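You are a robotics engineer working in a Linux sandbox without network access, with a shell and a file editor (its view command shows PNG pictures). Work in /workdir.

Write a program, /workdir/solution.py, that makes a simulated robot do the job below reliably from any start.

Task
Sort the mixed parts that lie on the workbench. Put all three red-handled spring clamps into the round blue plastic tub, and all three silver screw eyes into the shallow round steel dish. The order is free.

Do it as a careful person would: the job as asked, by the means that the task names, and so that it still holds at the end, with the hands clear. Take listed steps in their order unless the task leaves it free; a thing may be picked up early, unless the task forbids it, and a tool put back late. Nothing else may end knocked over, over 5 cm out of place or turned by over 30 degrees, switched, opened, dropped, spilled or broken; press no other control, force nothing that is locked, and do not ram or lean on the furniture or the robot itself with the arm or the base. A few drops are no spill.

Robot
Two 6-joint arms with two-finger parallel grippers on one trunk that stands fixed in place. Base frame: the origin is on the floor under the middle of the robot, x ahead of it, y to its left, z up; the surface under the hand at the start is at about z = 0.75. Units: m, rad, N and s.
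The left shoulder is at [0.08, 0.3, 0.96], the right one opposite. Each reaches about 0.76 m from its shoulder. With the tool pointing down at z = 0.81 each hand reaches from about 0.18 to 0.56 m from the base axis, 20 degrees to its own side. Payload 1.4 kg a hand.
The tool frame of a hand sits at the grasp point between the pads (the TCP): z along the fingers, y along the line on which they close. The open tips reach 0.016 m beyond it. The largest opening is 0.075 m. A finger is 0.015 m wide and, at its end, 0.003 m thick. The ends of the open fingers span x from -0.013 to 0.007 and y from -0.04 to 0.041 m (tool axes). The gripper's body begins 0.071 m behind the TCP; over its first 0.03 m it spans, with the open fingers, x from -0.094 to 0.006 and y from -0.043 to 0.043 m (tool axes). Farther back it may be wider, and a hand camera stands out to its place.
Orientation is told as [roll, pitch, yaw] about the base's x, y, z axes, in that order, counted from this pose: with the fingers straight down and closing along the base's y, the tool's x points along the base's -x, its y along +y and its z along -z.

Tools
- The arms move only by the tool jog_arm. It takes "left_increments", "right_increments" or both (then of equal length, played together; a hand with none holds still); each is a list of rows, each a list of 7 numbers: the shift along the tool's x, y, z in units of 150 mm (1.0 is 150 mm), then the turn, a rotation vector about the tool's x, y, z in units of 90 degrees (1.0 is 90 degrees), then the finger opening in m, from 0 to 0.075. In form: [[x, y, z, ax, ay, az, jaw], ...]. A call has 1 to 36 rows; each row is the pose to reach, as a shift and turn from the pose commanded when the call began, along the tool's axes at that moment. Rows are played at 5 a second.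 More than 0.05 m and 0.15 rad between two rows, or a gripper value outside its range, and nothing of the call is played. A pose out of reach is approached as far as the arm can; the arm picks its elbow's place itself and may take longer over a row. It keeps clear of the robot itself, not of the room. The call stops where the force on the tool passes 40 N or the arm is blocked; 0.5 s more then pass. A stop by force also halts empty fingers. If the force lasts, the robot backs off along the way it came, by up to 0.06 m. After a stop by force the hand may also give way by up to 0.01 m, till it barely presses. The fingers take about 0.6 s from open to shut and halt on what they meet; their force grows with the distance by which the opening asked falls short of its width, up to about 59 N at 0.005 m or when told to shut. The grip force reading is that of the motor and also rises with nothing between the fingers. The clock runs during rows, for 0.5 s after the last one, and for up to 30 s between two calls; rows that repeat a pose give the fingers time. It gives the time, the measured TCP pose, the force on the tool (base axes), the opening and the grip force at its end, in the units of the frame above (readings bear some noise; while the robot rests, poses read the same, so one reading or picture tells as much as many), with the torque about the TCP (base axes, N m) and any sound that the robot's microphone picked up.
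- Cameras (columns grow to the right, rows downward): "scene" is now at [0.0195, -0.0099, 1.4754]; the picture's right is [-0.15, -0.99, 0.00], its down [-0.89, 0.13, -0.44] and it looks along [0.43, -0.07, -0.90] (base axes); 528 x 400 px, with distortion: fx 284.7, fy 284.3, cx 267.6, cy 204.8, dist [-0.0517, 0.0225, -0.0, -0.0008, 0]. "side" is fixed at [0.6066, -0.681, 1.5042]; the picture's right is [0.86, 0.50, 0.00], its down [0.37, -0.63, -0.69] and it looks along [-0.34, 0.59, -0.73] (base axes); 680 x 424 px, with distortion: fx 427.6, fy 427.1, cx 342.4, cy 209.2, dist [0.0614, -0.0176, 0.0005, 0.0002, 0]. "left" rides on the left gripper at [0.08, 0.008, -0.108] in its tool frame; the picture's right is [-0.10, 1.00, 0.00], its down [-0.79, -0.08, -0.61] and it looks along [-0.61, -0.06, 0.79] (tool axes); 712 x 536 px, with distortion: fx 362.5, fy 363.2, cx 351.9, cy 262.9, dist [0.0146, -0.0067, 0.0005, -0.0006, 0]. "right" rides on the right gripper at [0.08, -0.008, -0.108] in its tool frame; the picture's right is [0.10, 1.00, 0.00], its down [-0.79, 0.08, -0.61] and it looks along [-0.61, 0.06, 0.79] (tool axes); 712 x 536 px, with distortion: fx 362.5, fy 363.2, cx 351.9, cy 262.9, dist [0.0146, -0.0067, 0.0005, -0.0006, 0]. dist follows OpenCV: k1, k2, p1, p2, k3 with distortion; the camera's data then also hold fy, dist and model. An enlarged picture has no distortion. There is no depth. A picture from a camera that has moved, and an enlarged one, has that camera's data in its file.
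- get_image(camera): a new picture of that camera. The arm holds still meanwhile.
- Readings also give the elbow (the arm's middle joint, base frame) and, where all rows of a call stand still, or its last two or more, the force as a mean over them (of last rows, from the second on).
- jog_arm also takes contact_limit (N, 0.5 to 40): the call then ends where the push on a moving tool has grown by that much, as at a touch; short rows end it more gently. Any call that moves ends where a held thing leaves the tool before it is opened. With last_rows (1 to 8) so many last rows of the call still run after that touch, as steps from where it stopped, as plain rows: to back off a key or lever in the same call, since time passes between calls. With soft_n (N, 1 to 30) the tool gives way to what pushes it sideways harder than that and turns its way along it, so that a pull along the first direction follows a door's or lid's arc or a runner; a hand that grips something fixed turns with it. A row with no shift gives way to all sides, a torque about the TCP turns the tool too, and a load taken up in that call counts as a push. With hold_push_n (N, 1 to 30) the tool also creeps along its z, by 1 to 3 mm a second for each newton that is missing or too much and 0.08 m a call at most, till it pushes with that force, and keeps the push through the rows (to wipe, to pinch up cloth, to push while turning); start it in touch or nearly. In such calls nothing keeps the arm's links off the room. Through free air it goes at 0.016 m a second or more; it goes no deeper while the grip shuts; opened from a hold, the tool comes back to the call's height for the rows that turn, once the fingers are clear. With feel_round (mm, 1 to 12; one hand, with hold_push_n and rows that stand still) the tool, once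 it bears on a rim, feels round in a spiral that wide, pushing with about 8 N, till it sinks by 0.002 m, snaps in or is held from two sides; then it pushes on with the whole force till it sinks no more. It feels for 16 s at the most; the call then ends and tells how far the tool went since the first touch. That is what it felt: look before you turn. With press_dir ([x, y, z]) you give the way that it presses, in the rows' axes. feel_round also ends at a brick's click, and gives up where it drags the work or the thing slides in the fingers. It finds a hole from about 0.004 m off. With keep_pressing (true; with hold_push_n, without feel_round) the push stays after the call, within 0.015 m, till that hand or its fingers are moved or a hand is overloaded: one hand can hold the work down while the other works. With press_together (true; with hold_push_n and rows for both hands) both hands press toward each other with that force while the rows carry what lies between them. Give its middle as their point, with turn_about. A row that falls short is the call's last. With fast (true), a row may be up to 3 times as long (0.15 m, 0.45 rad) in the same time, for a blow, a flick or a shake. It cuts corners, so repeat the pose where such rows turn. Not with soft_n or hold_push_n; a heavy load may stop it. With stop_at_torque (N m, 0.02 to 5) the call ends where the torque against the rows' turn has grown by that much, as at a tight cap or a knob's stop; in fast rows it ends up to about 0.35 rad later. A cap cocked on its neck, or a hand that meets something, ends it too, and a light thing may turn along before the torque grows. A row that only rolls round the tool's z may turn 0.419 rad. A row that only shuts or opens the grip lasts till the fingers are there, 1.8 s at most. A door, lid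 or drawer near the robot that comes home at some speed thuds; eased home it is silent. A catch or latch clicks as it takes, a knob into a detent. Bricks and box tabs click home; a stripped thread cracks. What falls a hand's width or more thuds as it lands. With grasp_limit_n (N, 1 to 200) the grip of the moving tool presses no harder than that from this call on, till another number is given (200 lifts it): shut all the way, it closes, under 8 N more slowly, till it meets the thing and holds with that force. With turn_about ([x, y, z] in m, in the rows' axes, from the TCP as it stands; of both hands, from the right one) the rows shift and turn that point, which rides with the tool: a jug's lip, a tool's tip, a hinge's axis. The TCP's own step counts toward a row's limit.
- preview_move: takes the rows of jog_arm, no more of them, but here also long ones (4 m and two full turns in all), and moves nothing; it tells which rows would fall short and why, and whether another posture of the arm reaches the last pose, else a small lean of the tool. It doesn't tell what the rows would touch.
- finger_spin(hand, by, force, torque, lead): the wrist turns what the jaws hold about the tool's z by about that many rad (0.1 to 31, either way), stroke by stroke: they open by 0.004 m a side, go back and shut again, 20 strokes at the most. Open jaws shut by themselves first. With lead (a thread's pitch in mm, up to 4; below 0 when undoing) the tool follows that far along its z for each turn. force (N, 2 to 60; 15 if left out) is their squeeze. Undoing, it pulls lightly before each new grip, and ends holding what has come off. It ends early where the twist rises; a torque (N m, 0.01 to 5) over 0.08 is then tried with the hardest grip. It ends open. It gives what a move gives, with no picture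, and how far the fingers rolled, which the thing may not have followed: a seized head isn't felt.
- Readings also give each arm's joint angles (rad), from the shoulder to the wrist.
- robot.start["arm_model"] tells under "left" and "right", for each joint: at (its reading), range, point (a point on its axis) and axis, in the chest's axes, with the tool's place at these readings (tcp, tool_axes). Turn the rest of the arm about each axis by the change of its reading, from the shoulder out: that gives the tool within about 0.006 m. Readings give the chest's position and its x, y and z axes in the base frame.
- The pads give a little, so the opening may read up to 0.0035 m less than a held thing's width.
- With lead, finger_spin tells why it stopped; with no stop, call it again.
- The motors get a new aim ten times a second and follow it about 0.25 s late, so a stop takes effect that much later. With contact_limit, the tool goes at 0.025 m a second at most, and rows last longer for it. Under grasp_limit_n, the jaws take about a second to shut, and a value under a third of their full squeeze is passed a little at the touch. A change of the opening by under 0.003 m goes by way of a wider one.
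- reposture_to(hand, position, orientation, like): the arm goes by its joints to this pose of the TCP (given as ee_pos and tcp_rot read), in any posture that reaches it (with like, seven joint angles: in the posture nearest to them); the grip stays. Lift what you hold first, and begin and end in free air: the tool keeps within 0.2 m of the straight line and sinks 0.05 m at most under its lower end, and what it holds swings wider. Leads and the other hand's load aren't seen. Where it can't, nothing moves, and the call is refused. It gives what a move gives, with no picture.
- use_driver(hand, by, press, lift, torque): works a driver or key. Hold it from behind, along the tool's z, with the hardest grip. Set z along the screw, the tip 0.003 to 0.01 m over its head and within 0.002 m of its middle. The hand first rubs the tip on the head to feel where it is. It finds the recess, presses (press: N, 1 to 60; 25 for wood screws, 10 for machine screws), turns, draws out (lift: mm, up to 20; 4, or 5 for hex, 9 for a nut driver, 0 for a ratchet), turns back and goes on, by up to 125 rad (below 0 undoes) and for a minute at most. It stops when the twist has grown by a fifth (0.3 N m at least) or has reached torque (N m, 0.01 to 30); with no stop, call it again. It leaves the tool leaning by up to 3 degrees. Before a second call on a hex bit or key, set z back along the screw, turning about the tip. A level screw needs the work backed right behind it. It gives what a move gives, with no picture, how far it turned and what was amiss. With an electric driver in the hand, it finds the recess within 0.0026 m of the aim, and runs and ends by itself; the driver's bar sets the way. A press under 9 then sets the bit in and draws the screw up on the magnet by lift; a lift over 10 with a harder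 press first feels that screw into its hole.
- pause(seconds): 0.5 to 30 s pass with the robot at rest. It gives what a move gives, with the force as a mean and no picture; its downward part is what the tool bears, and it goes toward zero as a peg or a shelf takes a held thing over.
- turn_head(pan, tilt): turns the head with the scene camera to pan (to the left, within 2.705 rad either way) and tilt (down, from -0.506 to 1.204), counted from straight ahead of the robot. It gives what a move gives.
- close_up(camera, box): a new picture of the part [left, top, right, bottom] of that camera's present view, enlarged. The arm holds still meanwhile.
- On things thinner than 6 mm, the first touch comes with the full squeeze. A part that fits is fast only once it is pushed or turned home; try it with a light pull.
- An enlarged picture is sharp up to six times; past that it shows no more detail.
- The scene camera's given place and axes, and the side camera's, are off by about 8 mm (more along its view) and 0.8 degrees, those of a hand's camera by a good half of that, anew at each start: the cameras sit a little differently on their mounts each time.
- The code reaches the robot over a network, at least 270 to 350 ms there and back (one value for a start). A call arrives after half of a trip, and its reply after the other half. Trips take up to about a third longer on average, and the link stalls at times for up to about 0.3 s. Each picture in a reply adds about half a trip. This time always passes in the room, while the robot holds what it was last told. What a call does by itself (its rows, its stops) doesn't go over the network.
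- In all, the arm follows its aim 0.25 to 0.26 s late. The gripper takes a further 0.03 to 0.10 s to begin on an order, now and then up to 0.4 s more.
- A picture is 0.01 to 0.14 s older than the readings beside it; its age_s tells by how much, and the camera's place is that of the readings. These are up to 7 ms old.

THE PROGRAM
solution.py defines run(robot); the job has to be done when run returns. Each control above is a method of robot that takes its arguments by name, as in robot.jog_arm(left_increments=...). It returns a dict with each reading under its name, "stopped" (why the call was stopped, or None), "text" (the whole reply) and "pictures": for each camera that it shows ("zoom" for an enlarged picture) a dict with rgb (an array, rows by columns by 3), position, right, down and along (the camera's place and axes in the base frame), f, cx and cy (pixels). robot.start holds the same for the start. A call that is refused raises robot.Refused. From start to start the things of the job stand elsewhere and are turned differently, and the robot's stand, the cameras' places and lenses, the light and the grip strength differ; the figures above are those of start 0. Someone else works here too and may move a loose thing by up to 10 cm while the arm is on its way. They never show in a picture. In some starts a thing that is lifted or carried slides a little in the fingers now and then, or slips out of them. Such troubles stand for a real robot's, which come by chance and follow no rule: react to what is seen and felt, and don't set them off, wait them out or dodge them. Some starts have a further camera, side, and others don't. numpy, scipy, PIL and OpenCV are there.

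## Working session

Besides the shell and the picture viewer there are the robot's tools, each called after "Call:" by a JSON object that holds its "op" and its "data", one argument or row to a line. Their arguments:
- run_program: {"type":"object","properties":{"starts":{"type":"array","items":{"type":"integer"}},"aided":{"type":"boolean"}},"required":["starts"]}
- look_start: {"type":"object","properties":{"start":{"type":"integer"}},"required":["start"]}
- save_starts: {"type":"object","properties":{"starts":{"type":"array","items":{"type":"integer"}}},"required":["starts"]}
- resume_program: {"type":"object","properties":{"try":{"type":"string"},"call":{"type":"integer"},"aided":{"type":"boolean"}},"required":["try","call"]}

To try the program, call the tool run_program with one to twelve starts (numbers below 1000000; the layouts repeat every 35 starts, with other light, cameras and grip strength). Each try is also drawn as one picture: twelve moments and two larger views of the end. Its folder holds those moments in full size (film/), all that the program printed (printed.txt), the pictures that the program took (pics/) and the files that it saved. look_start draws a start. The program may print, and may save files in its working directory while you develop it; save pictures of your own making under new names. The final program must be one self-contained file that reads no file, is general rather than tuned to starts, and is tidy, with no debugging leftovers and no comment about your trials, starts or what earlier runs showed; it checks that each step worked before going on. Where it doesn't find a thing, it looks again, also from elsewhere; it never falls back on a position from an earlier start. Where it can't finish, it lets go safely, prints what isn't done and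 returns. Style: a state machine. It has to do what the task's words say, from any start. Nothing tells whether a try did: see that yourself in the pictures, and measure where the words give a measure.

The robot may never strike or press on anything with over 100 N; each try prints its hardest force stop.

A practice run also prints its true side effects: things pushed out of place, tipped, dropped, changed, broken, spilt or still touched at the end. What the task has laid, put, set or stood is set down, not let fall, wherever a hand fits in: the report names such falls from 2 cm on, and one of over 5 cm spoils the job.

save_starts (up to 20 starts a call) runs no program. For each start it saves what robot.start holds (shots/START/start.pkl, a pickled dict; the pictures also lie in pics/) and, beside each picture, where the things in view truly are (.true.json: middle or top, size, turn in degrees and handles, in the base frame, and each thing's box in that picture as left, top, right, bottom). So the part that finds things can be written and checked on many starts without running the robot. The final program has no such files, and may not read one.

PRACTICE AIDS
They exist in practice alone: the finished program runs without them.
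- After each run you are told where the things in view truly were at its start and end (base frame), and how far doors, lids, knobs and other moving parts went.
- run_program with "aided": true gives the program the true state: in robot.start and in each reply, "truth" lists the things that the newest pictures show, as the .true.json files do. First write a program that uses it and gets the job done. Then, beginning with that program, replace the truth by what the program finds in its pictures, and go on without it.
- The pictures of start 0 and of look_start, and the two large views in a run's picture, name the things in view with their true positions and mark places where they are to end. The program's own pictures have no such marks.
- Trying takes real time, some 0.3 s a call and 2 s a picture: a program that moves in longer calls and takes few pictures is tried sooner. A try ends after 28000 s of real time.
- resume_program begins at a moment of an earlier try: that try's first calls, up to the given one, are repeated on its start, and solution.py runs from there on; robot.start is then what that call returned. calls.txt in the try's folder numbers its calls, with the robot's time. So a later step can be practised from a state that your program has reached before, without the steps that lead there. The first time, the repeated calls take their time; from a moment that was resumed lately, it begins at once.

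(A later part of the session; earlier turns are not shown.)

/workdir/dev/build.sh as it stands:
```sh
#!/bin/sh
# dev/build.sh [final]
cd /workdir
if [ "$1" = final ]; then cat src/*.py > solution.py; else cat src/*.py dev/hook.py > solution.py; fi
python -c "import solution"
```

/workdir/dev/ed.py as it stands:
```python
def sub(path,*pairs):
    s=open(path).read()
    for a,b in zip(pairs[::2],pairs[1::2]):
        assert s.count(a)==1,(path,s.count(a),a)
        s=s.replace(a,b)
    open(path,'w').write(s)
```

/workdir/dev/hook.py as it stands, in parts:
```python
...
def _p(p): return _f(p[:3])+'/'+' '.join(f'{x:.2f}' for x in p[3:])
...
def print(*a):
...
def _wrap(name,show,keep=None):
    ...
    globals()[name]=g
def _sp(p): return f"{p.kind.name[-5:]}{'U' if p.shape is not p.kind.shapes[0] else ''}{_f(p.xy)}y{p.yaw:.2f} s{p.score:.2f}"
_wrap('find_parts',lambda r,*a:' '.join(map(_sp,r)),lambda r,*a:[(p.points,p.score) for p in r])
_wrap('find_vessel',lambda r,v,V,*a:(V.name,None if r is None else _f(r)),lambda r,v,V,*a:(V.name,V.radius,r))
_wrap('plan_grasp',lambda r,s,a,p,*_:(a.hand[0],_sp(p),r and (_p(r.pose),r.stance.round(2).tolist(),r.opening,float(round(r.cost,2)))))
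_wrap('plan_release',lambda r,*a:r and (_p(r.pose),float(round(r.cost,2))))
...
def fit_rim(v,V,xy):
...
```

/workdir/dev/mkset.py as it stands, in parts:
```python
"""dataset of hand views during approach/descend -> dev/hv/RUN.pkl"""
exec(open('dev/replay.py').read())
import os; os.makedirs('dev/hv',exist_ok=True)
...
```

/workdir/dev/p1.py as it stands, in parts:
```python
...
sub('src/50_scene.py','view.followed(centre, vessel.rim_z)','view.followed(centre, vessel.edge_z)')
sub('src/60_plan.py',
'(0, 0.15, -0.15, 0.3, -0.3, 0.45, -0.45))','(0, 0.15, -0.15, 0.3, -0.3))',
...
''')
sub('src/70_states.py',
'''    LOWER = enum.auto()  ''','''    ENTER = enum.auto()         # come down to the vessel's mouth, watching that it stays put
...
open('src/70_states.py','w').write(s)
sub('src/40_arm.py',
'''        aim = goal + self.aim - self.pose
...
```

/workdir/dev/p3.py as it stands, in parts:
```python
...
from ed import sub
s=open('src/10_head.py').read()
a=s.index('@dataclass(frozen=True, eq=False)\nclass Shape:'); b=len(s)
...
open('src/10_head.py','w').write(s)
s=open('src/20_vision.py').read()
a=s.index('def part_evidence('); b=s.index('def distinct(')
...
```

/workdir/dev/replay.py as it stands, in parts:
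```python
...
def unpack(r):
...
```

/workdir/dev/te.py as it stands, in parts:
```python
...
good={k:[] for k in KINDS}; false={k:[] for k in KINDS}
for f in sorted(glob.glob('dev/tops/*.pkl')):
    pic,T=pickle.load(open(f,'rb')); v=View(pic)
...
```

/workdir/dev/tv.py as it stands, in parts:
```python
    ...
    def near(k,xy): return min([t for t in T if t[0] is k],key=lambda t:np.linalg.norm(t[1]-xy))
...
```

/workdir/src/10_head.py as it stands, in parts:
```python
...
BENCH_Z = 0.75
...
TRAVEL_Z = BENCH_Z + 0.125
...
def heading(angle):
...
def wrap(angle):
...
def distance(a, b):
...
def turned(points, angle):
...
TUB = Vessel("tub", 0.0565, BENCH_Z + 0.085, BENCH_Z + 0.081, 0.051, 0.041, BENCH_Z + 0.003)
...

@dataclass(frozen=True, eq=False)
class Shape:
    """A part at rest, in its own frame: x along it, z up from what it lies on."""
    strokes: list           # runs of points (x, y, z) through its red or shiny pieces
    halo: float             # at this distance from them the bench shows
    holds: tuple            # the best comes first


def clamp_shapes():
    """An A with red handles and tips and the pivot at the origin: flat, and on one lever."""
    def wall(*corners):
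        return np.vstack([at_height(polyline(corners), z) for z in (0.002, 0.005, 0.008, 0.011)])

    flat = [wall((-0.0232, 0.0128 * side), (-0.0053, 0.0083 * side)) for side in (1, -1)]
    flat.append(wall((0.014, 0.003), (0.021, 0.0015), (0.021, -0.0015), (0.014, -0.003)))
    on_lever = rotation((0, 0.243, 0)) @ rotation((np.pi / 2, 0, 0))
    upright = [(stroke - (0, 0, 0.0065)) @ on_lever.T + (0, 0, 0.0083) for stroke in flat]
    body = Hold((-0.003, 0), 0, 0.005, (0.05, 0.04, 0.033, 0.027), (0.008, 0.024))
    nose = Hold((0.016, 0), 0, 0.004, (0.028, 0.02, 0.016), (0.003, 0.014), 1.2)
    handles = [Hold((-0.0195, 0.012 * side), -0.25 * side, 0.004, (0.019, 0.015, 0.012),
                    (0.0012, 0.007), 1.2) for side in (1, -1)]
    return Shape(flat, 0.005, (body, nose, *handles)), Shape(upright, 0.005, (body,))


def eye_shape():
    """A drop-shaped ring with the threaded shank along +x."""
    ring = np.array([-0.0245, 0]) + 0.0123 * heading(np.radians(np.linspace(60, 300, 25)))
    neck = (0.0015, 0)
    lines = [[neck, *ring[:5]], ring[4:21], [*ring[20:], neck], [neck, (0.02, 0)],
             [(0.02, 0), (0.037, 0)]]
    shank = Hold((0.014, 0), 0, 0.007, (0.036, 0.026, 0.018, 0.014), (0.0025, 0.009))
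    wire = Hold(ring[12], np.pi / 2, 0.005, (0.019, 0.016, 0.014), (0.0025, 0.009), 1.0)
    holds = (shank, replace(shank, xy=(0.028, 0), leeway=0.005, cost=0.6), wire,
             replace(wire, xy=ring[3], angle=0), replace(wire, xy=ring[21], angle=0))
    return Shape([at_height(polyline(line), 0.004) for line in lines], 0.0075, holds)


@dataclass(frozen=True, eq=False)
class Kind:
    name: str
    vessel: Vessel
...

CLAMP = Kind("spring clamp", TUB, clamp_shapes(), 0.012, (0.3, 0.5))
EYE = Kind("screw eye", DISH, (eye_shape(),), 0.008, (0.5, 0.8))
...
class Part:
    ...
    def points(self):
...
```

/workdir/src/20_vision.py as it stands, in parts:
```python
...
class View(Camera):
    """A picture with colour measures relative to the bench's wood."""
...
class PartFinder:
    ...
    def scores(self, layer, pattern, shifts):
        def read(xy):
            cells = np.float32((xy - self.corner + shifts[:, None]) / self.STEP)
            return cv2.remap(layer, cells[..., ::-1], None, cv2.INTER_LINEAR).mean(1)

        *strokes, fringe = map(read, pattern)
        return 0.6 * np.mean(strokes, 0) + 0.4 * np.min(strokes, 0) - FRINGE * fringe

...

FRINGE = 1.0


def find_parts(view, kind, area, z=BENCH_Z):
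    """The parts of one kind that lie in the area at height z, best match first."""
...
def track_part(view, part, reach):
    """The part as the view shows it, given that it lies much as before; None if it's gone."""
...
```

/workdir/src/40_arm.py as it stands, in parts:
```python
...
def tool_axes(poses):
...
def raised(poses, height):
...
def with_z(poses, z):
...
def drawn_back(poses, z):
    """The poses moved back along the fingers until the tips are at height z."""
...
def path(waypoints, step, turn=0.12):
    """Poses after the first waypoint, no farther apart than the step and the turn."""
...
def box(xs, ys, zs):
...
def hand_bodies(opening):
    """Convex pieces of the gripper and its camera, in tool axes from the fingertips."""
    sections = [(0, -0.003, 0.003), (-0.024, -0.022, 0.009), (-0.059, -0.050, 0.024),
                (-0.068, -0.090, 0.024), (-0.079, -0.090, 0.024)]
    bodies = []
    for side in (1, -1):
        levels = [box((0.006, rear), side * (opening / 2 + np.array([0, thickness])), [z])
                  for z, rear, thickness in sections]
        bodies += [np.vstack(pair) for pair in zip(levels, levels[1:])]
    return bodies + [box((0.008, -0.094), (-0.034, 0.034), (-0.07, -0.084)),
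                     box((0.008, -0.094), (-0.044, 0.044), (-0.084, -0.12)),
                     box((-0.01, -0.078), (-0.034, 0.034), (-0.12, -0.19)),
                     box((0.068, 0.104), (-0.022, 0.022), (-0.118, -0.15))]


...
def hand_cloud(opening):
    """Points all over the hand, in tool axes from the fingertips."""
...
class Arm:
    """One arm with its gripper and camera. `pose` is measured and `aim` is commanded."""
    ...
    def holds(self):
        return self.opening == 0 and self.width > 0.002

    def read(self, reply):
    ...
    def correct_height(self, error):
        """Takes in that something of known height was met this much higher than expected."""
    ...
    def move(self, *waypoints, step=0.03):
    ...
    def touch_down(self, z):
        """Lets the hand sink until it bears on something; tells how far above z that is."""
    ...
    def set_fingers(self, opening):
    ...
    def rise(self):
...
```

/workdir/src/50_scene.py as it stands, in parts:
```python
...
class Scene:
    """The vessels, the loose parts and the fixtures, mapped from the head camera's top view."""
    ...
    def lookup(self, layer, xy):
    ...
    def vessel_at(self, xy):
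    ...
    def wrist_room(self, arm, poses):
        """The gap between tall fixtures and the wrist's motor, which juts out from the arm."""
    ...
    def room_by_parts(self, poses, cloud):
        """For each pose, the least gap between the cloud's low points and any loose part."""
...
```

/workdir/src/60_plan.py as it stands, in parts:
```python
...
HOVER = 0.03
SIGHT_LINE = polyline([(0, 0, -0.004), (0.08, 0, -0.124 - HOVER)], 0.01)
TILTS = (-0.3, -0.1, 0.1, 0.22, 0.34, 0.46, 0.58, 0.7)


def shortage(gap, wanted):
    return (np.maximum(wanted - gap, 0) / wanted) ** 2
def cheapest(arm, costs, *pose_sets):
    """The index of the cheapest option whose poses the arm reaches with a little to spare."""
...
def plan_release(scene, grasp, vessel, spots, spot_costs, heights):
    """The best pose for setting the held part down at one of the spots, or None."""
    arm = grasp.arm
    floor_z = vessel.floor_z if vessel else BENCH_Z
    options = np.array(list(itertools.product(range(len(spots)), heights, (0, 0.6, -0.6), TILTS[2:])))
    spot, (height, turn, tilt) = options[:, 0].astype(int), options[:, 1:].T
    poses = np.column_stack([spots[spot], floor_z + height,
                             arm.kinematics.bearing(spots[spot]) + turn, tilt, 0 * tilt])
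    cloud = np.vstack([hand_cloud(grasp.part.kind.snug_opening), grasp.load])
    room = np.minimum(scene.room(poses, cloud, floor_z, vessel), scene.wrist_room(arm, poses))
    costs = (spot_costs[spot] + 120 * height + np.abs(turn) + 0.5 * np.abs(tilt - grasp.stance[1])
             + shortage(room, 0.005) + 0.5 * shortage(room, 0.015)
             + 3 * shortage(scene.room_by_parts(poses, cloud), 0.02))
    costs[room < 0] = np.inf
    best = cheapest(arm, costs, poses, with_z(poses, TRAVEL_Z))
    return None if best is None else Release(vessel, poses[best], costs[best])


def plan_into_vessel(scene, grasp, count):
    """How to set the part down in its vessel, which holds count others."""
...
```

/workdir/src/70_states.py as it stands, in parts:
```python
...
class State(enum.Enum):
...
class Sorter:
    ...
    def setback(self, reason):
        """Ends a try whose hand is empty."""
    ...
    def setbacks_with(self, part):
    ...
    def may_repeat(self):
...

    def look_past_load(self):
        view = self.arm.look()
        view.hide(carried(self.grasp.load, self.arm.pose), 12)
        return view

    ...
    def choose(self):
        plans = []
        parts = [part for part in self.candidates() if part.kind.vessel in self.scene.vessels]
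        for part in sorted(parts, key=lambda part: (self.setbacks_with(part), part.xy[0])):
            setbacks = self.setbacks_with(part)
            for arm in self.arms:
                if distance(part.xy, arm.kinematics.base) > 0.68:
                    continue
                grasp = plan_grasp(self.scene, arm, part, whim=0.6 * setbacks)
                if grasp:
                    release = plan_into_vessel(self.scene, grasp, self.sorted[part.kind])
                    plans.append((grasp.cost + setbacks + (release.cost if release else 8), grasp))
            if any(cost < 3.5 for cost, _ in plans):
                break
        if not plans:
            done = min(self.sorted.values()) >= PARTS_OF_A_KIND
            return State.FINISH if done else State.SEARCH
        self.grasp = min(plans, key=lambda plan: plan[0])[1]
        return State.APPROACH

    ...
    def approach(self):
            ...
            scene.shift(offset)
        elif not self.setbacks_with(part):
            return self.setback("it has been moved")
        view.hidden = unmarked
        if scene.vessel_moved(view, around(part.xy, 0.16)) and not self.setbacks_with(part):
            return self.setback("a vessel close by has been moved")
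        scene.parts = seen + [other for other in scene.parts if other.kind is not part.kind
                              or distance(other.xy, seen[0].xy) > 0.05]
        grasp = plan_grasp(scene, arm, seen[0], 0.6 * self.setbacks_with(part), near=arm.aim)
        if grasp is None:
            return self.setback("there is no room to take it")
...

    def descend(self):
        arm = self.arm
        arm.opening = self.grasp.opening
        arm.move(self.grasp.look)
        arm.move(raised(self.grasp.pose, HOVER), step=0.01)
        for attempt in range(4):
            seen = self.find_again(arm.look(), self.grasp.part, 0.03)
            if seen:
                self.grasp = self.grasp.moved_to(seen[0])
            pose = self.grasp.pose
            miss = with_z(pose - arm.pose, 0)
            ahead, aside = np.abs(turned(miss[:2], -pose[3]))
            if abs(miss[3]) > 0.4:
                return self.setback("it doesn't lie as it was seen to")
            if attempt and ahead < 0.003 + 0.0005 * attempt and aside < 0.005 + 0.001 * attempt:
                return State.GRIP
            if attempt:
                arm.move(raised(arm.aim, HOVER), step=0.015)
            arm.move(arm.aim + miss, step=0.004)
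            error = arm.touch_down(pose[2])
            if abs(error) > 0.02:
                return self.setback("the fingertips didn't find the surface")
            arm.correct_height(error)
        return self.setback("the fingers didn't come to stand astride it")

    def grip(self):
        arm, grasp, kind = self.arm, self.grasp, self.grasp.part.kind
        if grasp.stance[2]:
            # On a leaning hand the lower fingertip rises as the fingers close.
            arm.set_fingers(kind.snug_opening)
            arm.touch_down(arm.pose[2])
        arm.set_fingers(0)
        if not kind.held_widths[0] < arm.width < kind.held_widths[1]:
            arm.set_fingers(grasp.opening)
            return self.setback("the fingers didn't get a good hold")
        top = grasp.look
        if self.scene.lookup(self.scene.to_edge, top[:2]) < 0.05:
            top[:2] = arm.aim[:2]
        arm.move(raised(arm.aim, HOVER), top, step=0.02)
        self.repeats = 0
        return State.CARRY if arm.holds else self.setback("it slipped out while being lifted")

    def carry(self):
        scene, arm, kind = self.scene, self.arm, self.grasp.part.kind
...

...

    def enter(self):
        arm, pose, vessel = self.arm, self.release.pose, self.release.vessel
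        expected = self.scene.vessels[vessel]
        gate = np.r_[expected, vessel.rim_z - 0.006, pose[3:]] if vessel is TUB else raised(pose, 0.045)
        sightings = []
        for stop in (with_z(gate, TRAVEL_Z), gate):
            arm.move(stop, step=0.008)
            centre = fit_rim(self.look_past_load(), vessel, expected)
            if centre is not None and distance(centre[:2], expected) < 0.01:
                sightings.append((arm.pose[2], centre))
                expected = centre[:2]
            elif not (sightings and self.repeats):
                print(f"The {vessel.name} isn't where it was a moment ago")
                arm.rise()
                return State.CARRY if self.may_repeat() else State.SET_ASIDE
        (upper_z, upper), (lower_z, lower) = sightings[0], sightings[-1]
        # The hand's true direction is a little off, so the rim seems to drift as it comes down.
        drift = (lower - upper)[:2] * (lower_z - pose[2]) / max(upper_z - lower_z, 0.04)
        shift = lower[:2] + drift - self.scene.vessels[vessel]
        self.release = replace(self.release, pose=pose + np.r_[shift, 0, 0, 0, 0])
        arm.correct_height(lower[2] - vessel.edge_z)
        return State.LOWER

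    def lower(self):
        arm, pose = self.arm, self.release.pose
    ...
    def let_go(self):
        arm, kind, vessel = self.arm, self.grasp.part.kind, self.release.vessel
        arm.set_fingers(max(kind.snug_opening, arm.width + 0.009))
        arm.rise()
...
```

```bash
cd /workdir; cat > /tmp/e1.py <<'EOF'
import sys; sys.path.insert(0,'dev')
from ed import sub
sub('src/20_vision.py','- FRINGE * fringe','- 1.3 * fringe','FRINGE = 1.0\n\n\n','')
sub('src/10_head.py','0.012, (0.3, 0.5))','0.012, (0.25, 0.42))')
sub('src/40_arm.py','self.width > 0.002\n','self.width > 0.0012\n')
s=open('src/60_plan.py').read()
a=s.index('@dataclass(frozen=True, eq=False)\nclass Grasp'); b=s.index('@dataclass(frozen=True, eq=False)\nclass Release')
s=s[:a]+'''@dataclass(frozen=True, eq=False)
class Grasp:
    arm: Arm
    part: Part
    hold: Hold
    stance: np.ndarray      # twist against the hold's faces, tilt and lean; or rows of these
    opening: float
    cost: float = 0.0

    @property
    def pose(self):
        """The hand's pose with the lower fingertip on the surface."""
        twist, tilt, lean = self.stance.T
        xy = self.part.xy + turned(np.array(self.hold.xy), self.part.yaw)
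        bearing = self.arm.kinematics.bearing(xy)
        yaw = bearing + wrap(self.part.yaw + self.hold.angle + twist - bearing)
        z = self.part.z + self.opening / 2 * np.abs(np.sin(lean))
        return np.stack(np.broadcast_arrays(*xy, z, yaw, tilt, lean), axis=-1)

    @property
    def look(self):
        return drawn_back(self.pose, self.part.z + TRAVEL_Z - BENCH_Z)

    @property
    def load(self):
        """The part's points in tool axes once the fingers have centred and squared it."""
        square = replace(self, stance=np.array([np.pi * round(self.stance[0] / np.pi),
                                                self.stance[1], 0])).pose
        return (self.part.points[::3] - square[:3]) @ tool_axes(square)


def plan_hold(scene, arm, part, hold, biases, near):
    """The best way to take the part by this hold, given a bias for each of the stances."""
    twist, tilt, lean = STANCES.T
    inside = scene.vessel_at(part.xy)
    plain = (biases + hold.cost + 5 * np.sin(twist) ** 2 + 1.2 * np.abs(tilt - 0.12)
             + 8 * np.maximum(tilt - 0.3, 0) ** 2 + 8 * lean ** 2)
    options = [Grasp(arm, part, hold, STANCES, opening) for opening in hold.openings]
    costs = []
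    for option in options:
        poses, cloud = option.pose, hand_cloud(option.opening)
        room = np.minimum(scene.room(poses, cloud, part.z, inside), scene.wrist_room(arm, poses))
        cost = (plain + 70 * option.opening * np.abs(lean) + 3 * shortage(room, 0.018)
                + 1.5 * shortage(scene.room_by_parts(poses, cloud), 0.012)
                + 0.8 * (scene.room(poses, SIGHT_LINE, part.z, inside) < 0)
                + 0.15 * np.abs(poses[:, 3] - arm.kinematics.bearing(part.xy)))
        if near is not None:
            cost += 0.6 * np.abs(poses[:, 3:] - near[3:]).sum(1)
        costs.extend(np.where(room > -0.004, cost, np.inf))
    best = cheapest(arm, np.array(costs), np.vstack([option.pose for option in options]),
                    np.vstack([option.look for option in options]))
    if best is None:
        return None
    option, stance = divmod(best, len(STANCES))
    return replace(options[option], stance=STANCES[stance], cost=costs[best])


def plan_grasp(scene, arm, part, setbacks, near=None):
    """The best way for the arm to take the part, or None.

    Each setback makes another way likelier; near favours ways close to that pose."""
    dice = np.random.default_rng(setbacks)
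    best = None
    for hold in part.shape.holds:
        biases = 0.5 * setbacks * (dice.random(len(STANCES)) + dice.random())
        if best is None or best.cost > hold.cost + 0.3:
            grasp = plan_hold(scene, arm, part, hold, biases, near)
            if grasp and (best is None or grasp.cost < best.cost):
                best = grasp
    return best


'''+s[b:]
open('src/60_plan.py','w').write(s)
sub('src/60_plan.py','TILTS = (-0.3, -0.1, 0.1, 0.22, 0.34, 0.46, 0.58, 0.7)\n',
'''TILTS = (-0.3, -0.1, 0.1, 0.22, 0.34, 0.46, 0.58, 0.7)
STANCES = box(np.add.outer((0, np.pi), (0, 0.25, -0.25, 0.5, -0.5)).ravel(), TILTS[:-1],
              (0, 0.15, -0.15, 0.3, -0.3))
''',
'hand_cloud(grasp.part.kind.snug_opening)','hand_cloud(grasp.hold.openings[-1])')
EOF
python /tmp/e1.py
cat > dev/t9.py <<'EOF'
exec(open('dev/replay.py').read())
L=pickle.load(open('runs/012_start14/log.pkl','rb'))
class R: start=unpack(L[0][1])
arms=[Arm(R,'right'),Arm(R,'left')]
for f in sorted(glob.glob('dev/tops/*.pkl')):
    if len(sys.argv)>1 and f[9:-4] not in sys.argv[1:]: continue
    pic,T=pickle.load(open(f,'rb')); S=Scene(View(pic),{})
    print(f,{v.name:(xy*1000).round().tolist() for v,xy in S.vessels.items()})
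    for p in S.parts:
        t=time.time(); o=[]
        for a in arms:
            if distance(p.xy,a.kinematics.base)>.68: continue
            g=plan_grasp(S,a,p,0)
            if g:
                r=plan_into_vessel(S,g,0); c=S.vessels[p.kind.vessel]
                o.append((g.cost+(r.cost if r else 8),f"{a.hand[0]} h{p.shape.holds.index(g.hold) if 0 else [h is g.hold for h in p.shape.holds].index(True)} {g.stance.round(2)} o{g.opening} c{g.cost:.1f} "+(f"rel {turned(r.pose[:2]-c,-r.pose[3])[0]*1000:.0f} z{r.pose[2]*1000:.0f} t{r.pose[4]} c{r.cost:.1f}" if r else 'NOREL')))
        print('  ',p.kind.name[-3:],(p.xy*1000).round(),f'{p.score:.2f}',min(o)[1] if o else None,f'{time.time()-t:.1f}s')
EOF
python dev/t9.py
```

```text
dev/tops/0.pkl {'tub': [441.0, -144.0], 'dish': [445.0, 112.0]}
   amp [ 349. -315.] 0.69 r h0 [3.14 0.1  0.  ] o0.05 c0.2 rel 10 z772 t0.34 c2.5 2.2s
   amp [ 280. -253.] 0.62 r h0 [ 3.14 -0.1   0.  ] o0.05 c0.4 rel 10 z772 t0.34 c2.6 1.8s
   amp [ 443. -401.] 0.59 r h0 [3.14 0.46 0.  ] o0.05 c0.6 rel 10 z772 t0.34 c2.5 0.4s
   eye [432. 284.] 1.18 l h0 [0.  0.1 0. ] o0.036 c0.2 rel 19 z763 t0.1 c0.0 0.7s
   eye [318. -46.] 1.17 l h0 [3.14 0.1  0.  ] o0.036 c0.1 rel -17 z763 t0.1 c0.0 0.8s
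   eye [287. 214.] 1.16 l h0 [0.  0.1 0. ] o0.036 c0.2 rel 19 z763 t0.1 c0.0 0.9s
dev/tops/1.pkl {'tub': [576.0, -162.0], 'dish': [556.0, 85.0]}
   amp [ 594. -414.] 0.73 r h2 [ 0.    0.46 -0.15] o0.019 c2.8 rel -4 z778 t0.34 c3.5 0.9s
   amp [ 527. -313.] 0.66 r h0 [3.14 0.1  0.  ] o0.05 c0.1 rel 18 z772 t0.46 c2.7 0.6s
   amp [ 486. -102.] 0.63 r h0 [ 0.   -0.1  -0.15] o0.05 c1.2 rel 18 z772 t0.46 c2.8 1.3s
   eye [387.  24.] 1.17 l h0 [0.  0.1 0. ] o0.036 c0.2 rel 19 z763 t0.46 c0.2 1.3s
   eye [475. 308.] 1.17 l h0 [0.  0.1 0. ] o0.036 c0.3 rel 19 z763 t0.46 c0.2 0.4s
   eye [565. 226.] 1.17 l h0 [0.   0.22 0.  ] o0.036 c0.2 rel 19 z763 t0.46 c0.1 0.4s
dev/tops/10.pkl {'tub': [501.0, -65.0], 'dish': [545.0, 103.0]}
   amp [ 376. -236.] 0.76 r h0 [0.  0.1 0. ] o0.05 c0.1 rel 10 z772 t0.34 c2.5 1.4s
   amp [ 473. -192.] 0.75 r h0 [3.14 0.1  0.  ] o0.05 c0.2 rel 10 z772 t0.34 c2.5 1.6s
   amp [ 583. -206.] 0.70 r h0 [3.14 0.34 0.  ] o0.05 c0.3 rel 10 z772 t0.34 c2.4 0.5s
   eye [507. 228.] 1.17 l h0 [3.14 0.1  0.  ] o0.026 c0.1 rel -11 z763 t0.34 c0.1 0.7s
   eye [418. 207.] 1.17 l h0 [0.  0.1 0. ] o0.036 c0.2 rel 19 z763 t0.46 c0.2 2.5s
   eye [435. 328.] 1.17 l h0 [3.14 0.1  0.  ] o0.036 c0.1 rel -11 z763 t0.34 c0.1 0.5s
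dev/tops/13.pkl {'tub': [500.0, -145.0], 'dish': [515.0, 8.0]}
   amp [ 563. -372.] 0.72 r h0 [0.   0.34 0.  ] o0.05 c0.4 rel 10 z772 t0.34 c2.4 0.4s
   amp [ 370. -248.] 0.70 r h0 [3.14 0.1  0.  ] o0.05 c0.1 rel 10 z772 t0.34 c2.5 2.2s
   amp [ 455. -254.] 0.64 r h0 [0.  0.1 0. ] o0.04 c0.5 rel 10 z772 t0.34 c2.5 0.5s
   eye [472. 192.] 1.15 l h0 [0.  0.1 0. ] o0.036 c0.1 rel 19 z763 t0.46 c0.2 3.1s
   eye [359. 195.] 1.14 l h0 [0.  0.1 0. ] o0.036 c0.0 rel 19 z763 t0.46 c0.2 1.9s
   eye [354. -49.] 1.14 l h0 [0.   0.22 0.  ] o0.036 c0.2 rel 19 z763 t0.46 c0.1 1.0s
dev/tops/14.pkl {'tub': [454.0, -143.0], 'dish': [435.0, 101.0]}
   amp [ 452. -243.] 0.75 r h0 [-0.25  0.1   0.15] o0.04 c1.9 rel 10 z772 t0.34 c2.5 1.7s
   amp [ 394. -306.] 0.72 r h0 [0.  0.1 0. ] o0.05 c0.2 rel 10 z772 t0.34 c2.5 0.5s
   amp [419.   3.] 0.43 r h2 [3.14 0.1  0.15] o0.019 c2.7 rel 8 z772 t0.34 c2.5 1.6s
   eye [410. 323.] 1.13 l h0 [3.14 0.1  0.  ] o0.036 c0.1 rel -17 z763 t0.1 c0.0 0.5s
   eye [285.  21.] 1.11 l h0 [ 3.14 -0.1   0.  ] o0.026 c0.7 rel -11 z763 t0.1 c0.1 0.8s
   eye [353. 242.] 1.10 l h0 [3.14 0.1  0.  ] o0.036 c0.1 rel -17 z763 t0.1 c0.0 2.1s
dev/tops/16.pkl {'tub': [454.0, -227.0], 'dish': [423.0, -27.0]}
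   amp [ 322. -301.] 0.81 r h0 [3.14 0.34 0.  ] o0.05 c0.5 rel 10 z772 t0.34 c2.4 1.7s
   amp [ 266. -176.] 0.73 r h0 [0.  0.1 0. ] o0.05 c0.2 rel 10 z772 t0.34 c2.5 1.0s
   amp [ 291. -398.] 0.66 r h0 [0.  0.1 0. ] o0.05 c0.1 rel 10 z772 t0.34 c2.5 0.4s
   eye [270. 173.] 1.15 r h0 [0.   0.34 0.  ] o0.036 c0.3 rel 19 z763 t0.34 c0.0 1.0s
   eye [267.  32.] 1.15 r h0 [3.14 0.1  0.  ] o0.036 c0.2 rel -17 z763 t0.1 c0.0 0.9s
   eye [451. 135.] 1.12 l h0 [0.  0.1 0. ] o0.036 c0.1 rel 13 z763 t0.22 c0.1 1.5s
dev/tops/17.pkl {'tub': [390.0, -113.0], 'dish': [447.0, 48.0]}
   amp [ 513. -365.] 0.85 r h0 [0.  0.1 0. ] o0.05 c0.1 rel 10 z772 t0.34 c2.5 0.5s
   amp [ 403. -271.] 0.85 r h0 [0.  0.1 0. ] o0.05 c0.3 rel 10 z772 t0.34 c2.5 1.9s
   amp [ 333. -219.] 0.76 r h0 [3.14 0.34 0.15] o0.04 c1.1 rel 10 z772 t0.34 c2.4 1.7s
   eye [361. 279.] 1.04 l h0 [3.14 0.1  0.  ] o0.036 c0.1 rel -17 z763 t0.1 c0.0 2.4s
   eye [368. 196.] 1.00 l h0 [3.14 0.1  0.  ] o0.036 c0.1 rel -17 z763 t0.1 c0.0 1.1s
   eye [289.  37.] 0.94 l h0 [0.  0.1 0. ] o0.036 c0.1 rel 19 z763 t0.22 c0.1 1.0s
dev/tops/2.pkl {'tub': [569.0, -177.0], 'dish': [541.0, 11.0]}
   amp [ 397. -196.] 0.76 r h0 [0.  0.1 0. ] o0.05 c0.4 rel 10 z772 t0.34 c2.5 1.5s
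   amp [ 444. -176.] 0.72 r h0 [0.  0.1 0. ] o0.05 c0.5 rel 10 z772 t0.34 c2.5 1.3s
   amp [ 566. -444.] 0.50 r h0 [0.   0.46 0.  ] o0.05 c0.8 rel 10 z772 t0.34 c2.5 0.4s
   eye [370. -36.] 1.16 r h0 [0.  0.1 0. ] o0.036 c0.1 rel 19 z763 t0.58 c0.2 1.1s
   eye [503. 207.] 1.14 l h0 [0.  0.1 0. ] o0.036 c0.1 rel 19 z763 t0.58 c0.2 2.5s
   eye [436. 332.] 1.12 l h0 [3.14 0.1  0.  ] o0.036 c0.1 rel -5 z763 t0.46 c0.2 0.7s
dev/tops/5.pkl {'tub': [415.0, -254.0], 'dish': [447.0, -12.0]}
   amp [ 363. -388.] 0.85 r h0 [2.89 0.22 0.  ] o0.05 c0.6 rel 10 z772 t0.34 c2.5 0.5s
   amp [ 310. -296.] 0.64 r h0 [2.89 0.1  0.  ] o0.04 c1.4 rel 10 z772 t0.34 c2.5 2.2s
   amp [ 436. -490.] 0.54 r h0 [0.   0.34 0.15] o0.05 c1.1 rel 10 z772 t0.34 c2.4 0.7s
   eye [340. 275.] 1.10 l h0 [0.  0.1 0. ] o0.036 c0.1 rel 19 z763 t0.34 c0.1 3.3s
   eye [454. 132.] 1.10 l h0 [3.14 0.1  0.  ] o0.036 c0.1 rel -11 z763 t0.22 c0.1 2.2s
   eye [ 286. -102.] 1.09 r h0 [0.  0.1 0. ] o0.036 c0.1 rel 19 z763 t0.22 c0.1 1.1s
dev/tops/6.pkl {'tub': [379.0, -186.0], 'dish': [486.0, 27.0]}
   amp [ 333. -342.] 0.83 r h0 [3.14 0.1  0.  ] o0.05 c0.3 rel 10 z772 t0.34 c2.5 0.5s
   amp [ 388. -343.] 0.81 r h0 [0.  0.1 0. ] o0.05 c0.3 rel 10 z772 t0.34 c2.5 0.5s
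   amp [ 540. -444.] 0.70 r h1 [3.39 0.58 0.  ] o0.028 c3.4 rel -6 z772 t0.22 c2.7 0.8s
   eye [427. 286.] 1.17 l h0 [0.  0.1 0. ] o0.036 c0.0 rel 19 z763 t0.34 c0.1 0.7s
   eye [322.  20.] 1.17 r h0 [3.14 0.1  0.  ] o0.036 c0.1 rel -11 z763 t0.34 c0.1 1.2s
   eye [478. 169.] 1.14 l h0 [3.14 0.1  0.  ] o0.036 c0.2 rel -11 z763 t0.22 c0.1 2.4s
```

```bash
cd /workdir; cat > /tmp/r.py <<'EOF'
exec(open('dev/replay.py').read())
pic,T=pickle.load(open('dev/tops/0.pkl','rb')); S=Scene(View(pic),{})
c=S.vessels[TUB]; offs=np.arange(-12,25,4)
print('      ',offs)
for h in (.0185,.029):
  for t in (.1,.22,.34,.46,.58):
    P=np.array([[c[0]+o/1000,c[1],TUB.floor_z+h,0,t,0] for o in offs])
    print(h,t,(S.room(P,hand_cloud(.027),TUB.floor_z,TUB)*1000).round(1))
EOF
python /tmp/r.py; python dev/rel2.py runs/012_start{0,1,6} 2>&1 | head -30; python dev/moves.py runs/012_start{0,1,6} | head -30
```

```text
       [-12  -8  -4   0   4   8  12  16  20  24]
0.0185 0.1 [ -1.6  -3.2  -3.2  -3.2  -3.2  -3.2  -4.2  -7.5 -10.9 -14.4]
0.0185 0.22 [-1.2  1.   1.9  1.6  1.6  1.6  0.3 -2.9 -6.2 -9.6]
0.0185 0.34 [-5.9 -4.5 -1.8  0.7  3.   5.1  4.8  1.8 -1.3 -4.6]
0.0185 0.46 [-10.9  -8.3  -7.3  -4.4  -1.8   0.7   2.6   4.3   3.4   0.3]
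0.0185 0.58 [-15.9 -13.  -12.9  -9.8  -6.9  -4.2  -4.2  -2.1  -1.4  -1.4]
0.029 0.1 [  5.5   7.2   7.3   6.4   3.4   0.3  -2.9  -6.2  -9.7 -13.2]
0.029 0.22 [ 1.3  3.1  5.1  6.8  7.6  4.7  1.6 -1.6 -4.9 -8.3]
0.029 0.34 [-2.2 -1.8  0.6  3.   5.1  6.9  6.1  3.1 -0.1 -3.3]
0.029 0.46 [-5.6 -5.6 -3.8 -1.2  1.3  3.6  5.4  7.1  4.7  1.6]
0.029 0.58 [-9.7 -9.7 -8.5 -5.6 -2.8 -2.5 -0.3  2.1  4.3  6.2]
012_start0 30 t0.34 plan  11, -0 z772 | drift   3,  1 | got  12, -0 z772 | tub moved: down   4, -1  open   9, -0  up  -1, -1
012_start0 128 t0.34 plan   9, -1 z774 | drift   4,  1 | got  10,  1 z776 | tub moved: down   2,  1  open   7,  0  up   0,  0
012_start0 216 t0.46 plan  14, -0 z782 | drift   3,  2 | got  17, -2 z782 | tub moved: down  22,  1  open  -3, -1  up  -1, -1
012_start1 90 t0.34 plan   8, -0 z772 | drift  -2, -2 | got   6, -0 z772 | tub moved: down   0,  0  open   5,  3  up   0,  0
012_start1 183 t0.34 plan   5,  0 z774 | drift  -2, -2 | got   7,  1 z774 | tub moved: down   0,  0  open   0,  1  up   0,  0
012_start1 245 t0.46 plan  16,  0 z782 | drift  -1, -1 | got  16, -1 z784 | tub moved: down   1, -0  open   0,  0  up   0,  0
012_start6 64 t0.34 plan   9, -0 z772 | drift  -1, -1 | got  10,  1 z771 | tub moved: down   0,  0  open   5,  0  up   0,  0
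012_start6 94 t0.34 plan  10,  1 z774 | drift  -1, -1 | got  10, -0 z774 | tub moved: down   0,  0  open   2,  2  up   0,  0
012_start6 188 t0.46 plan  14,  0 z782 | drift  -1, -1 | got  15,  1 z783 | tub moved: down   5,  1  open   0,  0  up   0,  0
-- runs/012_start0
28 lower jog_arm nut tub [4 1 0 0 0] tilt 0.0
30 let_go jog_arm nut tub [ 8  3  0 -5  0] tilt 0.0
128 let_go jog_arm nut tub [6 4 0 1 0] tilt 0.0
214 lower jog_arm nut tub [20  9  0 -6  0] tilt 0.0
216 let_go jog_arm nut tub [-2 -2  0  0  0] tilt 0.0
-- runs/012_start1
90 let_go jog_arm nut tub [4 4 1 0 0] tilt 0.0
-- runs/012_start6
64 let_go jog_arm nut tub [5 2 0 4 0] tilt 0.0
94 let_go jog_arm nut tub [ 1  2  0 -1  0] tilt 0.0
186 lower jog_arm nut tub [ 3  3  0 -2  0] tilt 0.0
```

```bash
cd /workdir; cat > /tmp/e2.py <<'EOF'
import sys; sys.path.insert(0,'dev')
from ed import sub
sub('src/40_arm.py','(-0.024, -0.022, 0.009), (-0.059, -0.050, 0.024),','(-0.024, -0.024, 0.009), (-0.059, -0.059, 0.024),')
EOF
python /tmp/e2.py; python /tmp/r.py; python dev/t9.py 1 14 6 | grep amp
```

```text
       [-12  -8  -4   0   4   8  12  16  20  24]
0.0185 0.1 [ -2.6  -4.3  -6.8  -6.8  -6.8  -7.1  -7.1  -9.9 -13.4 -16.6]
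0.0185 0.22 [ -1.2   1.   -0.8  -1.7  -1.7  -1.7  -2.1  -4.9  -8.3 -11.8]
0.0185 0.34 [-5.9 -4.5 -1.8  0.7  2.7  2.4  2.4 -0.2 -3.5 -6.9]
0.0185 0.46 [-10.9  -8.3  -7.3  -4.4  -1.8   0.7   2.6   4.3   1.4  -1.9]
0.0185 0.58 [-15.9 -13.  -12.9  -9.8  -6.9  -4.2  -4.2  -2.1  -1.4  -1.4]
0.029 0.1 [  4.    3.7   3.7   3.7   1.2  -2.   -4.9  -8.3 -11.8 -15.3]
0.029 0.22 [  1.3   3.1   5.1   6.8   6.    2.9  -0.3  -3.6  -7.  -10.5]
0.029 0.34 [-2.2 -1.8  0.6  3.   5.1  6.9  4.3  1.1 -2.2 -5.6]
0.029 0.46 [-5.6 -5.6 -3.8 -1.2  1.3  3.6  5.4  5.8  2.7 -0.6]
0.029 0.58 [-9.7 -9.7 -8.5 -5.6 -2.8 -2.5 -0.3  2.1  4.3  4.3]
   amp [ 594. -414.] 0.73 r h2 [ 0.    0.46 -0.15] o0.019 c2.8 rel -4 z778 t0.34 c3.5 1.0s
   amp [ 527. -313.] 0.66 r h0 [3.14 0.1  0.  ] o0.05 c0.1 rel 16 z772 t0.46 c2.7 0.5s
   amp [ 486. -102.] 0.63 r h0 [ 0.   -0.1  -0.15] o0.05 c1.2 rel 16 z772 t0.46 c2.8 1.3s
   amp [ 452. -243.] 0.75 r h0 [-0.25  0.22  0.15] o0.04 c1.8 rel 16 z772 t0.46 c2.6 1.8s
   amp [ 394. -306.] 0.72 r h0 [0.  0.1 0. ] o0.05 c0.2 rel 16 z772 t0.46 c2.7 0.5s
   amp [419.   3.] 0.43 r h2 [3.14 0.1  0.15] o0.019 c2.7 rel 6 z772 t0.34 c2.6 1.9s
   amp [ 333. -342.] 0.83 r h0 [3.14 0.1  0.  ] o0.05 c0.3 rel 16 z772 t0.46 c2.7 0.6s
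   amp [ 388. -343.] 0.81 r h0 [0.  0.1 0. ] o0.05 c0.3 rel 16 z772 t0.46 c2.7 0.5s
   amp [ 540. -444.] 0.70 r h1 [3.39 0.58 0.15] o0.028 c3.8 rel -6 z772 t0.22 c2.8 0.8s
```

```bash
cd /workdir; cat > /tmp/e3.py <<'EOF'
import sys; sys.path.insert(0,'dev')
from ed import sub
sub('src/40_arm.py','(-0.024, -0.024, 0.009), (-0.059, -0.059, 0.024),','(-0.024, -0.022, 0.009), (-0.059, -0.050, 0.024),')
s=open('src/70_states.py').read()
def between(a,b,new):
    global s
    i=s.index(a); j=s.index(b,i); s=s[:i]+new+s[j:]
between('    def descend(self):','    def carry(self):','''    def descend(self):
        arm = self.arm
        arm.opening = self.grasp.opening
        arm.move(self.grasp.look)
        arm.move(raised(self.grasp.pose, HOVER), step=0.01)
        if not self.track(0.021) and not self.setbacks_with(self.grasp.part):
            return self.setback("it isn't where it was a moment ago")
        miss = with_z(self.grasp.pose - arm.pose, 0)
        for attempt in range(4):
            if attempt:
                # The joints' friction holds the hand back, so it takes a high lift to free the tips.
                arm.move(raised(arm.aim, 2 * HOVER), raised(arm.aim, 1.3 * HOVER), step=0.015)
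            arm.move(arm.aim + miss, step=0.004)
            error = arm.touch_down(self.grasp.pose[2])
            if abs(error) > 0.02:
                return self.setback("the fingertips didn't find the surface")
            arm.correct_height(error)
            self.track(0.012)
            miss = with_z(self.grasp.pose - arm.pose, 0)
            ahead, aside = np.abs(turned(miss[:2], -arm.pose[3])) - 0.0007 * attempt
            if abs(miss[3]) > 0.4:
                return self.setback("it doesn't lie as it was seen to")
            if ahead < self.grasp.hold.leeway and aside < min(0.006, 0.25 * arm.opening):
                return State.GRIP
        return self.setback("the fingers didn't come to stand astride it")

    def grip(self):
        arm, grasp, hold = self.arm, self.grasp, self.grasp.hold
        if grasp.stance[2] and arm.opening > hold.openings[-1]:
            # On a leaning hand the lower fingertip rises as the fingers close.
            arm.set_fingers(hold.openings[-1])
            arm.touch_down(arm.pose[2])
        arm.set_fingers(0)
        if not hold.widths[0] < arm.width < hold.widths[1]:
            arm.set_fingers(grasp.opening)
            return self.setback("the fingers didn't get a good hold")
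        top = grasp.look
        if self.scene.lookup(self.scene.to_edge, top[:2]) < 0.05:
            top[:2] = arm.aim[:2]
        arm.move(raised(arm.aim, HOVER), top, step=0.02)
        self.repeats = 0
        return State.CARRY if arm.holds else self.setback("it slipped out while being lifted")

''')
between('    def enter(self):','    def lower(self):','''    def enter(self):
        arm, pose, vessel = self.arm, self.release.pose, self.release.vessel
        expected = self.scene.vessels[vessel]
        gate = raised(pose, 0.045)
        if vessel is TUB:
            gate[:3] = *expected, TUB.rim_z - 0.006
        centre = None
        for stop in (with_z(gate, TRAVEL_Z), gate):
            arm.move(stop, step=0.008)
            seen = fit_rim(self.look_past_load(), vessel, expected)
            if seen is not None and distance(seen[:2], expected) < 0.01:
                centre, expected = seen, seen[:2]
            elif centre is None or not self.repeats:
                print(f"The {vessel.name} isn't where it was a moment ago")
                arm.rise()
                return State.CARRY if self.may_repeat() else State.SET_ASIDE
        shift = centre[:2] - self.scene.vessels[vessel]
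        if vessel is TUB:
            shift -= 0.004 * heading(pose[3])   # the fingers need more room ahead as they open
        self.release = replace(self.release, pose=pose + np.r_[shift, 0, 0, 0, 0])
        arm.correct_height(centre[2] - vessel.edge_z)
        return State.LOWER

''')
open('src/70_states.py','w').write(s)
sub('src/70_states.py',
'    def look_past_load(self):','''    def track(self, reach):
        """Takes a fresh look at the part about to be gripped; tells whether it is there."""
        seen = track_part(self.arm.look(), self.grasp.part, reach)
        if seen:
            self.grasp = replace(self.grasp, part=seen)
        return seen is not None

    def look_past_load(self):''',
'plan_grasp(self.scene, arm, part, whim=0.6 * setbacks)','plan_grasp(self.scene, arm, part, setbacks)',
'seen[0], 0.6 * self.setbacks_with(part), near','seen[0], self.setbacks_with(part), near',
'max(kind.snug_opening, arm.width + 0.009)','max(self.grasp.hold.openings[-1], arm.width + 0.009)',
)
sub('dev/hook.py',"_wrap('find_vessel'","_wrap('track_part',lambda r,*a:r and _sp(r),lambda r,*a:[(r.points,r.score)] if r else [])\n_wrap('find_vessel'",
"r and (_p(r.pose),r.stance.round(2).tolist(),","r and ('h%d'%[h is r.hold for h in p.shape.holds].index(True),_p(r.pose),r.stance.round(2).tolist(),")
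EOF
python /tmp/e3.py; dev/build.sh
```

```text
(no output)
```

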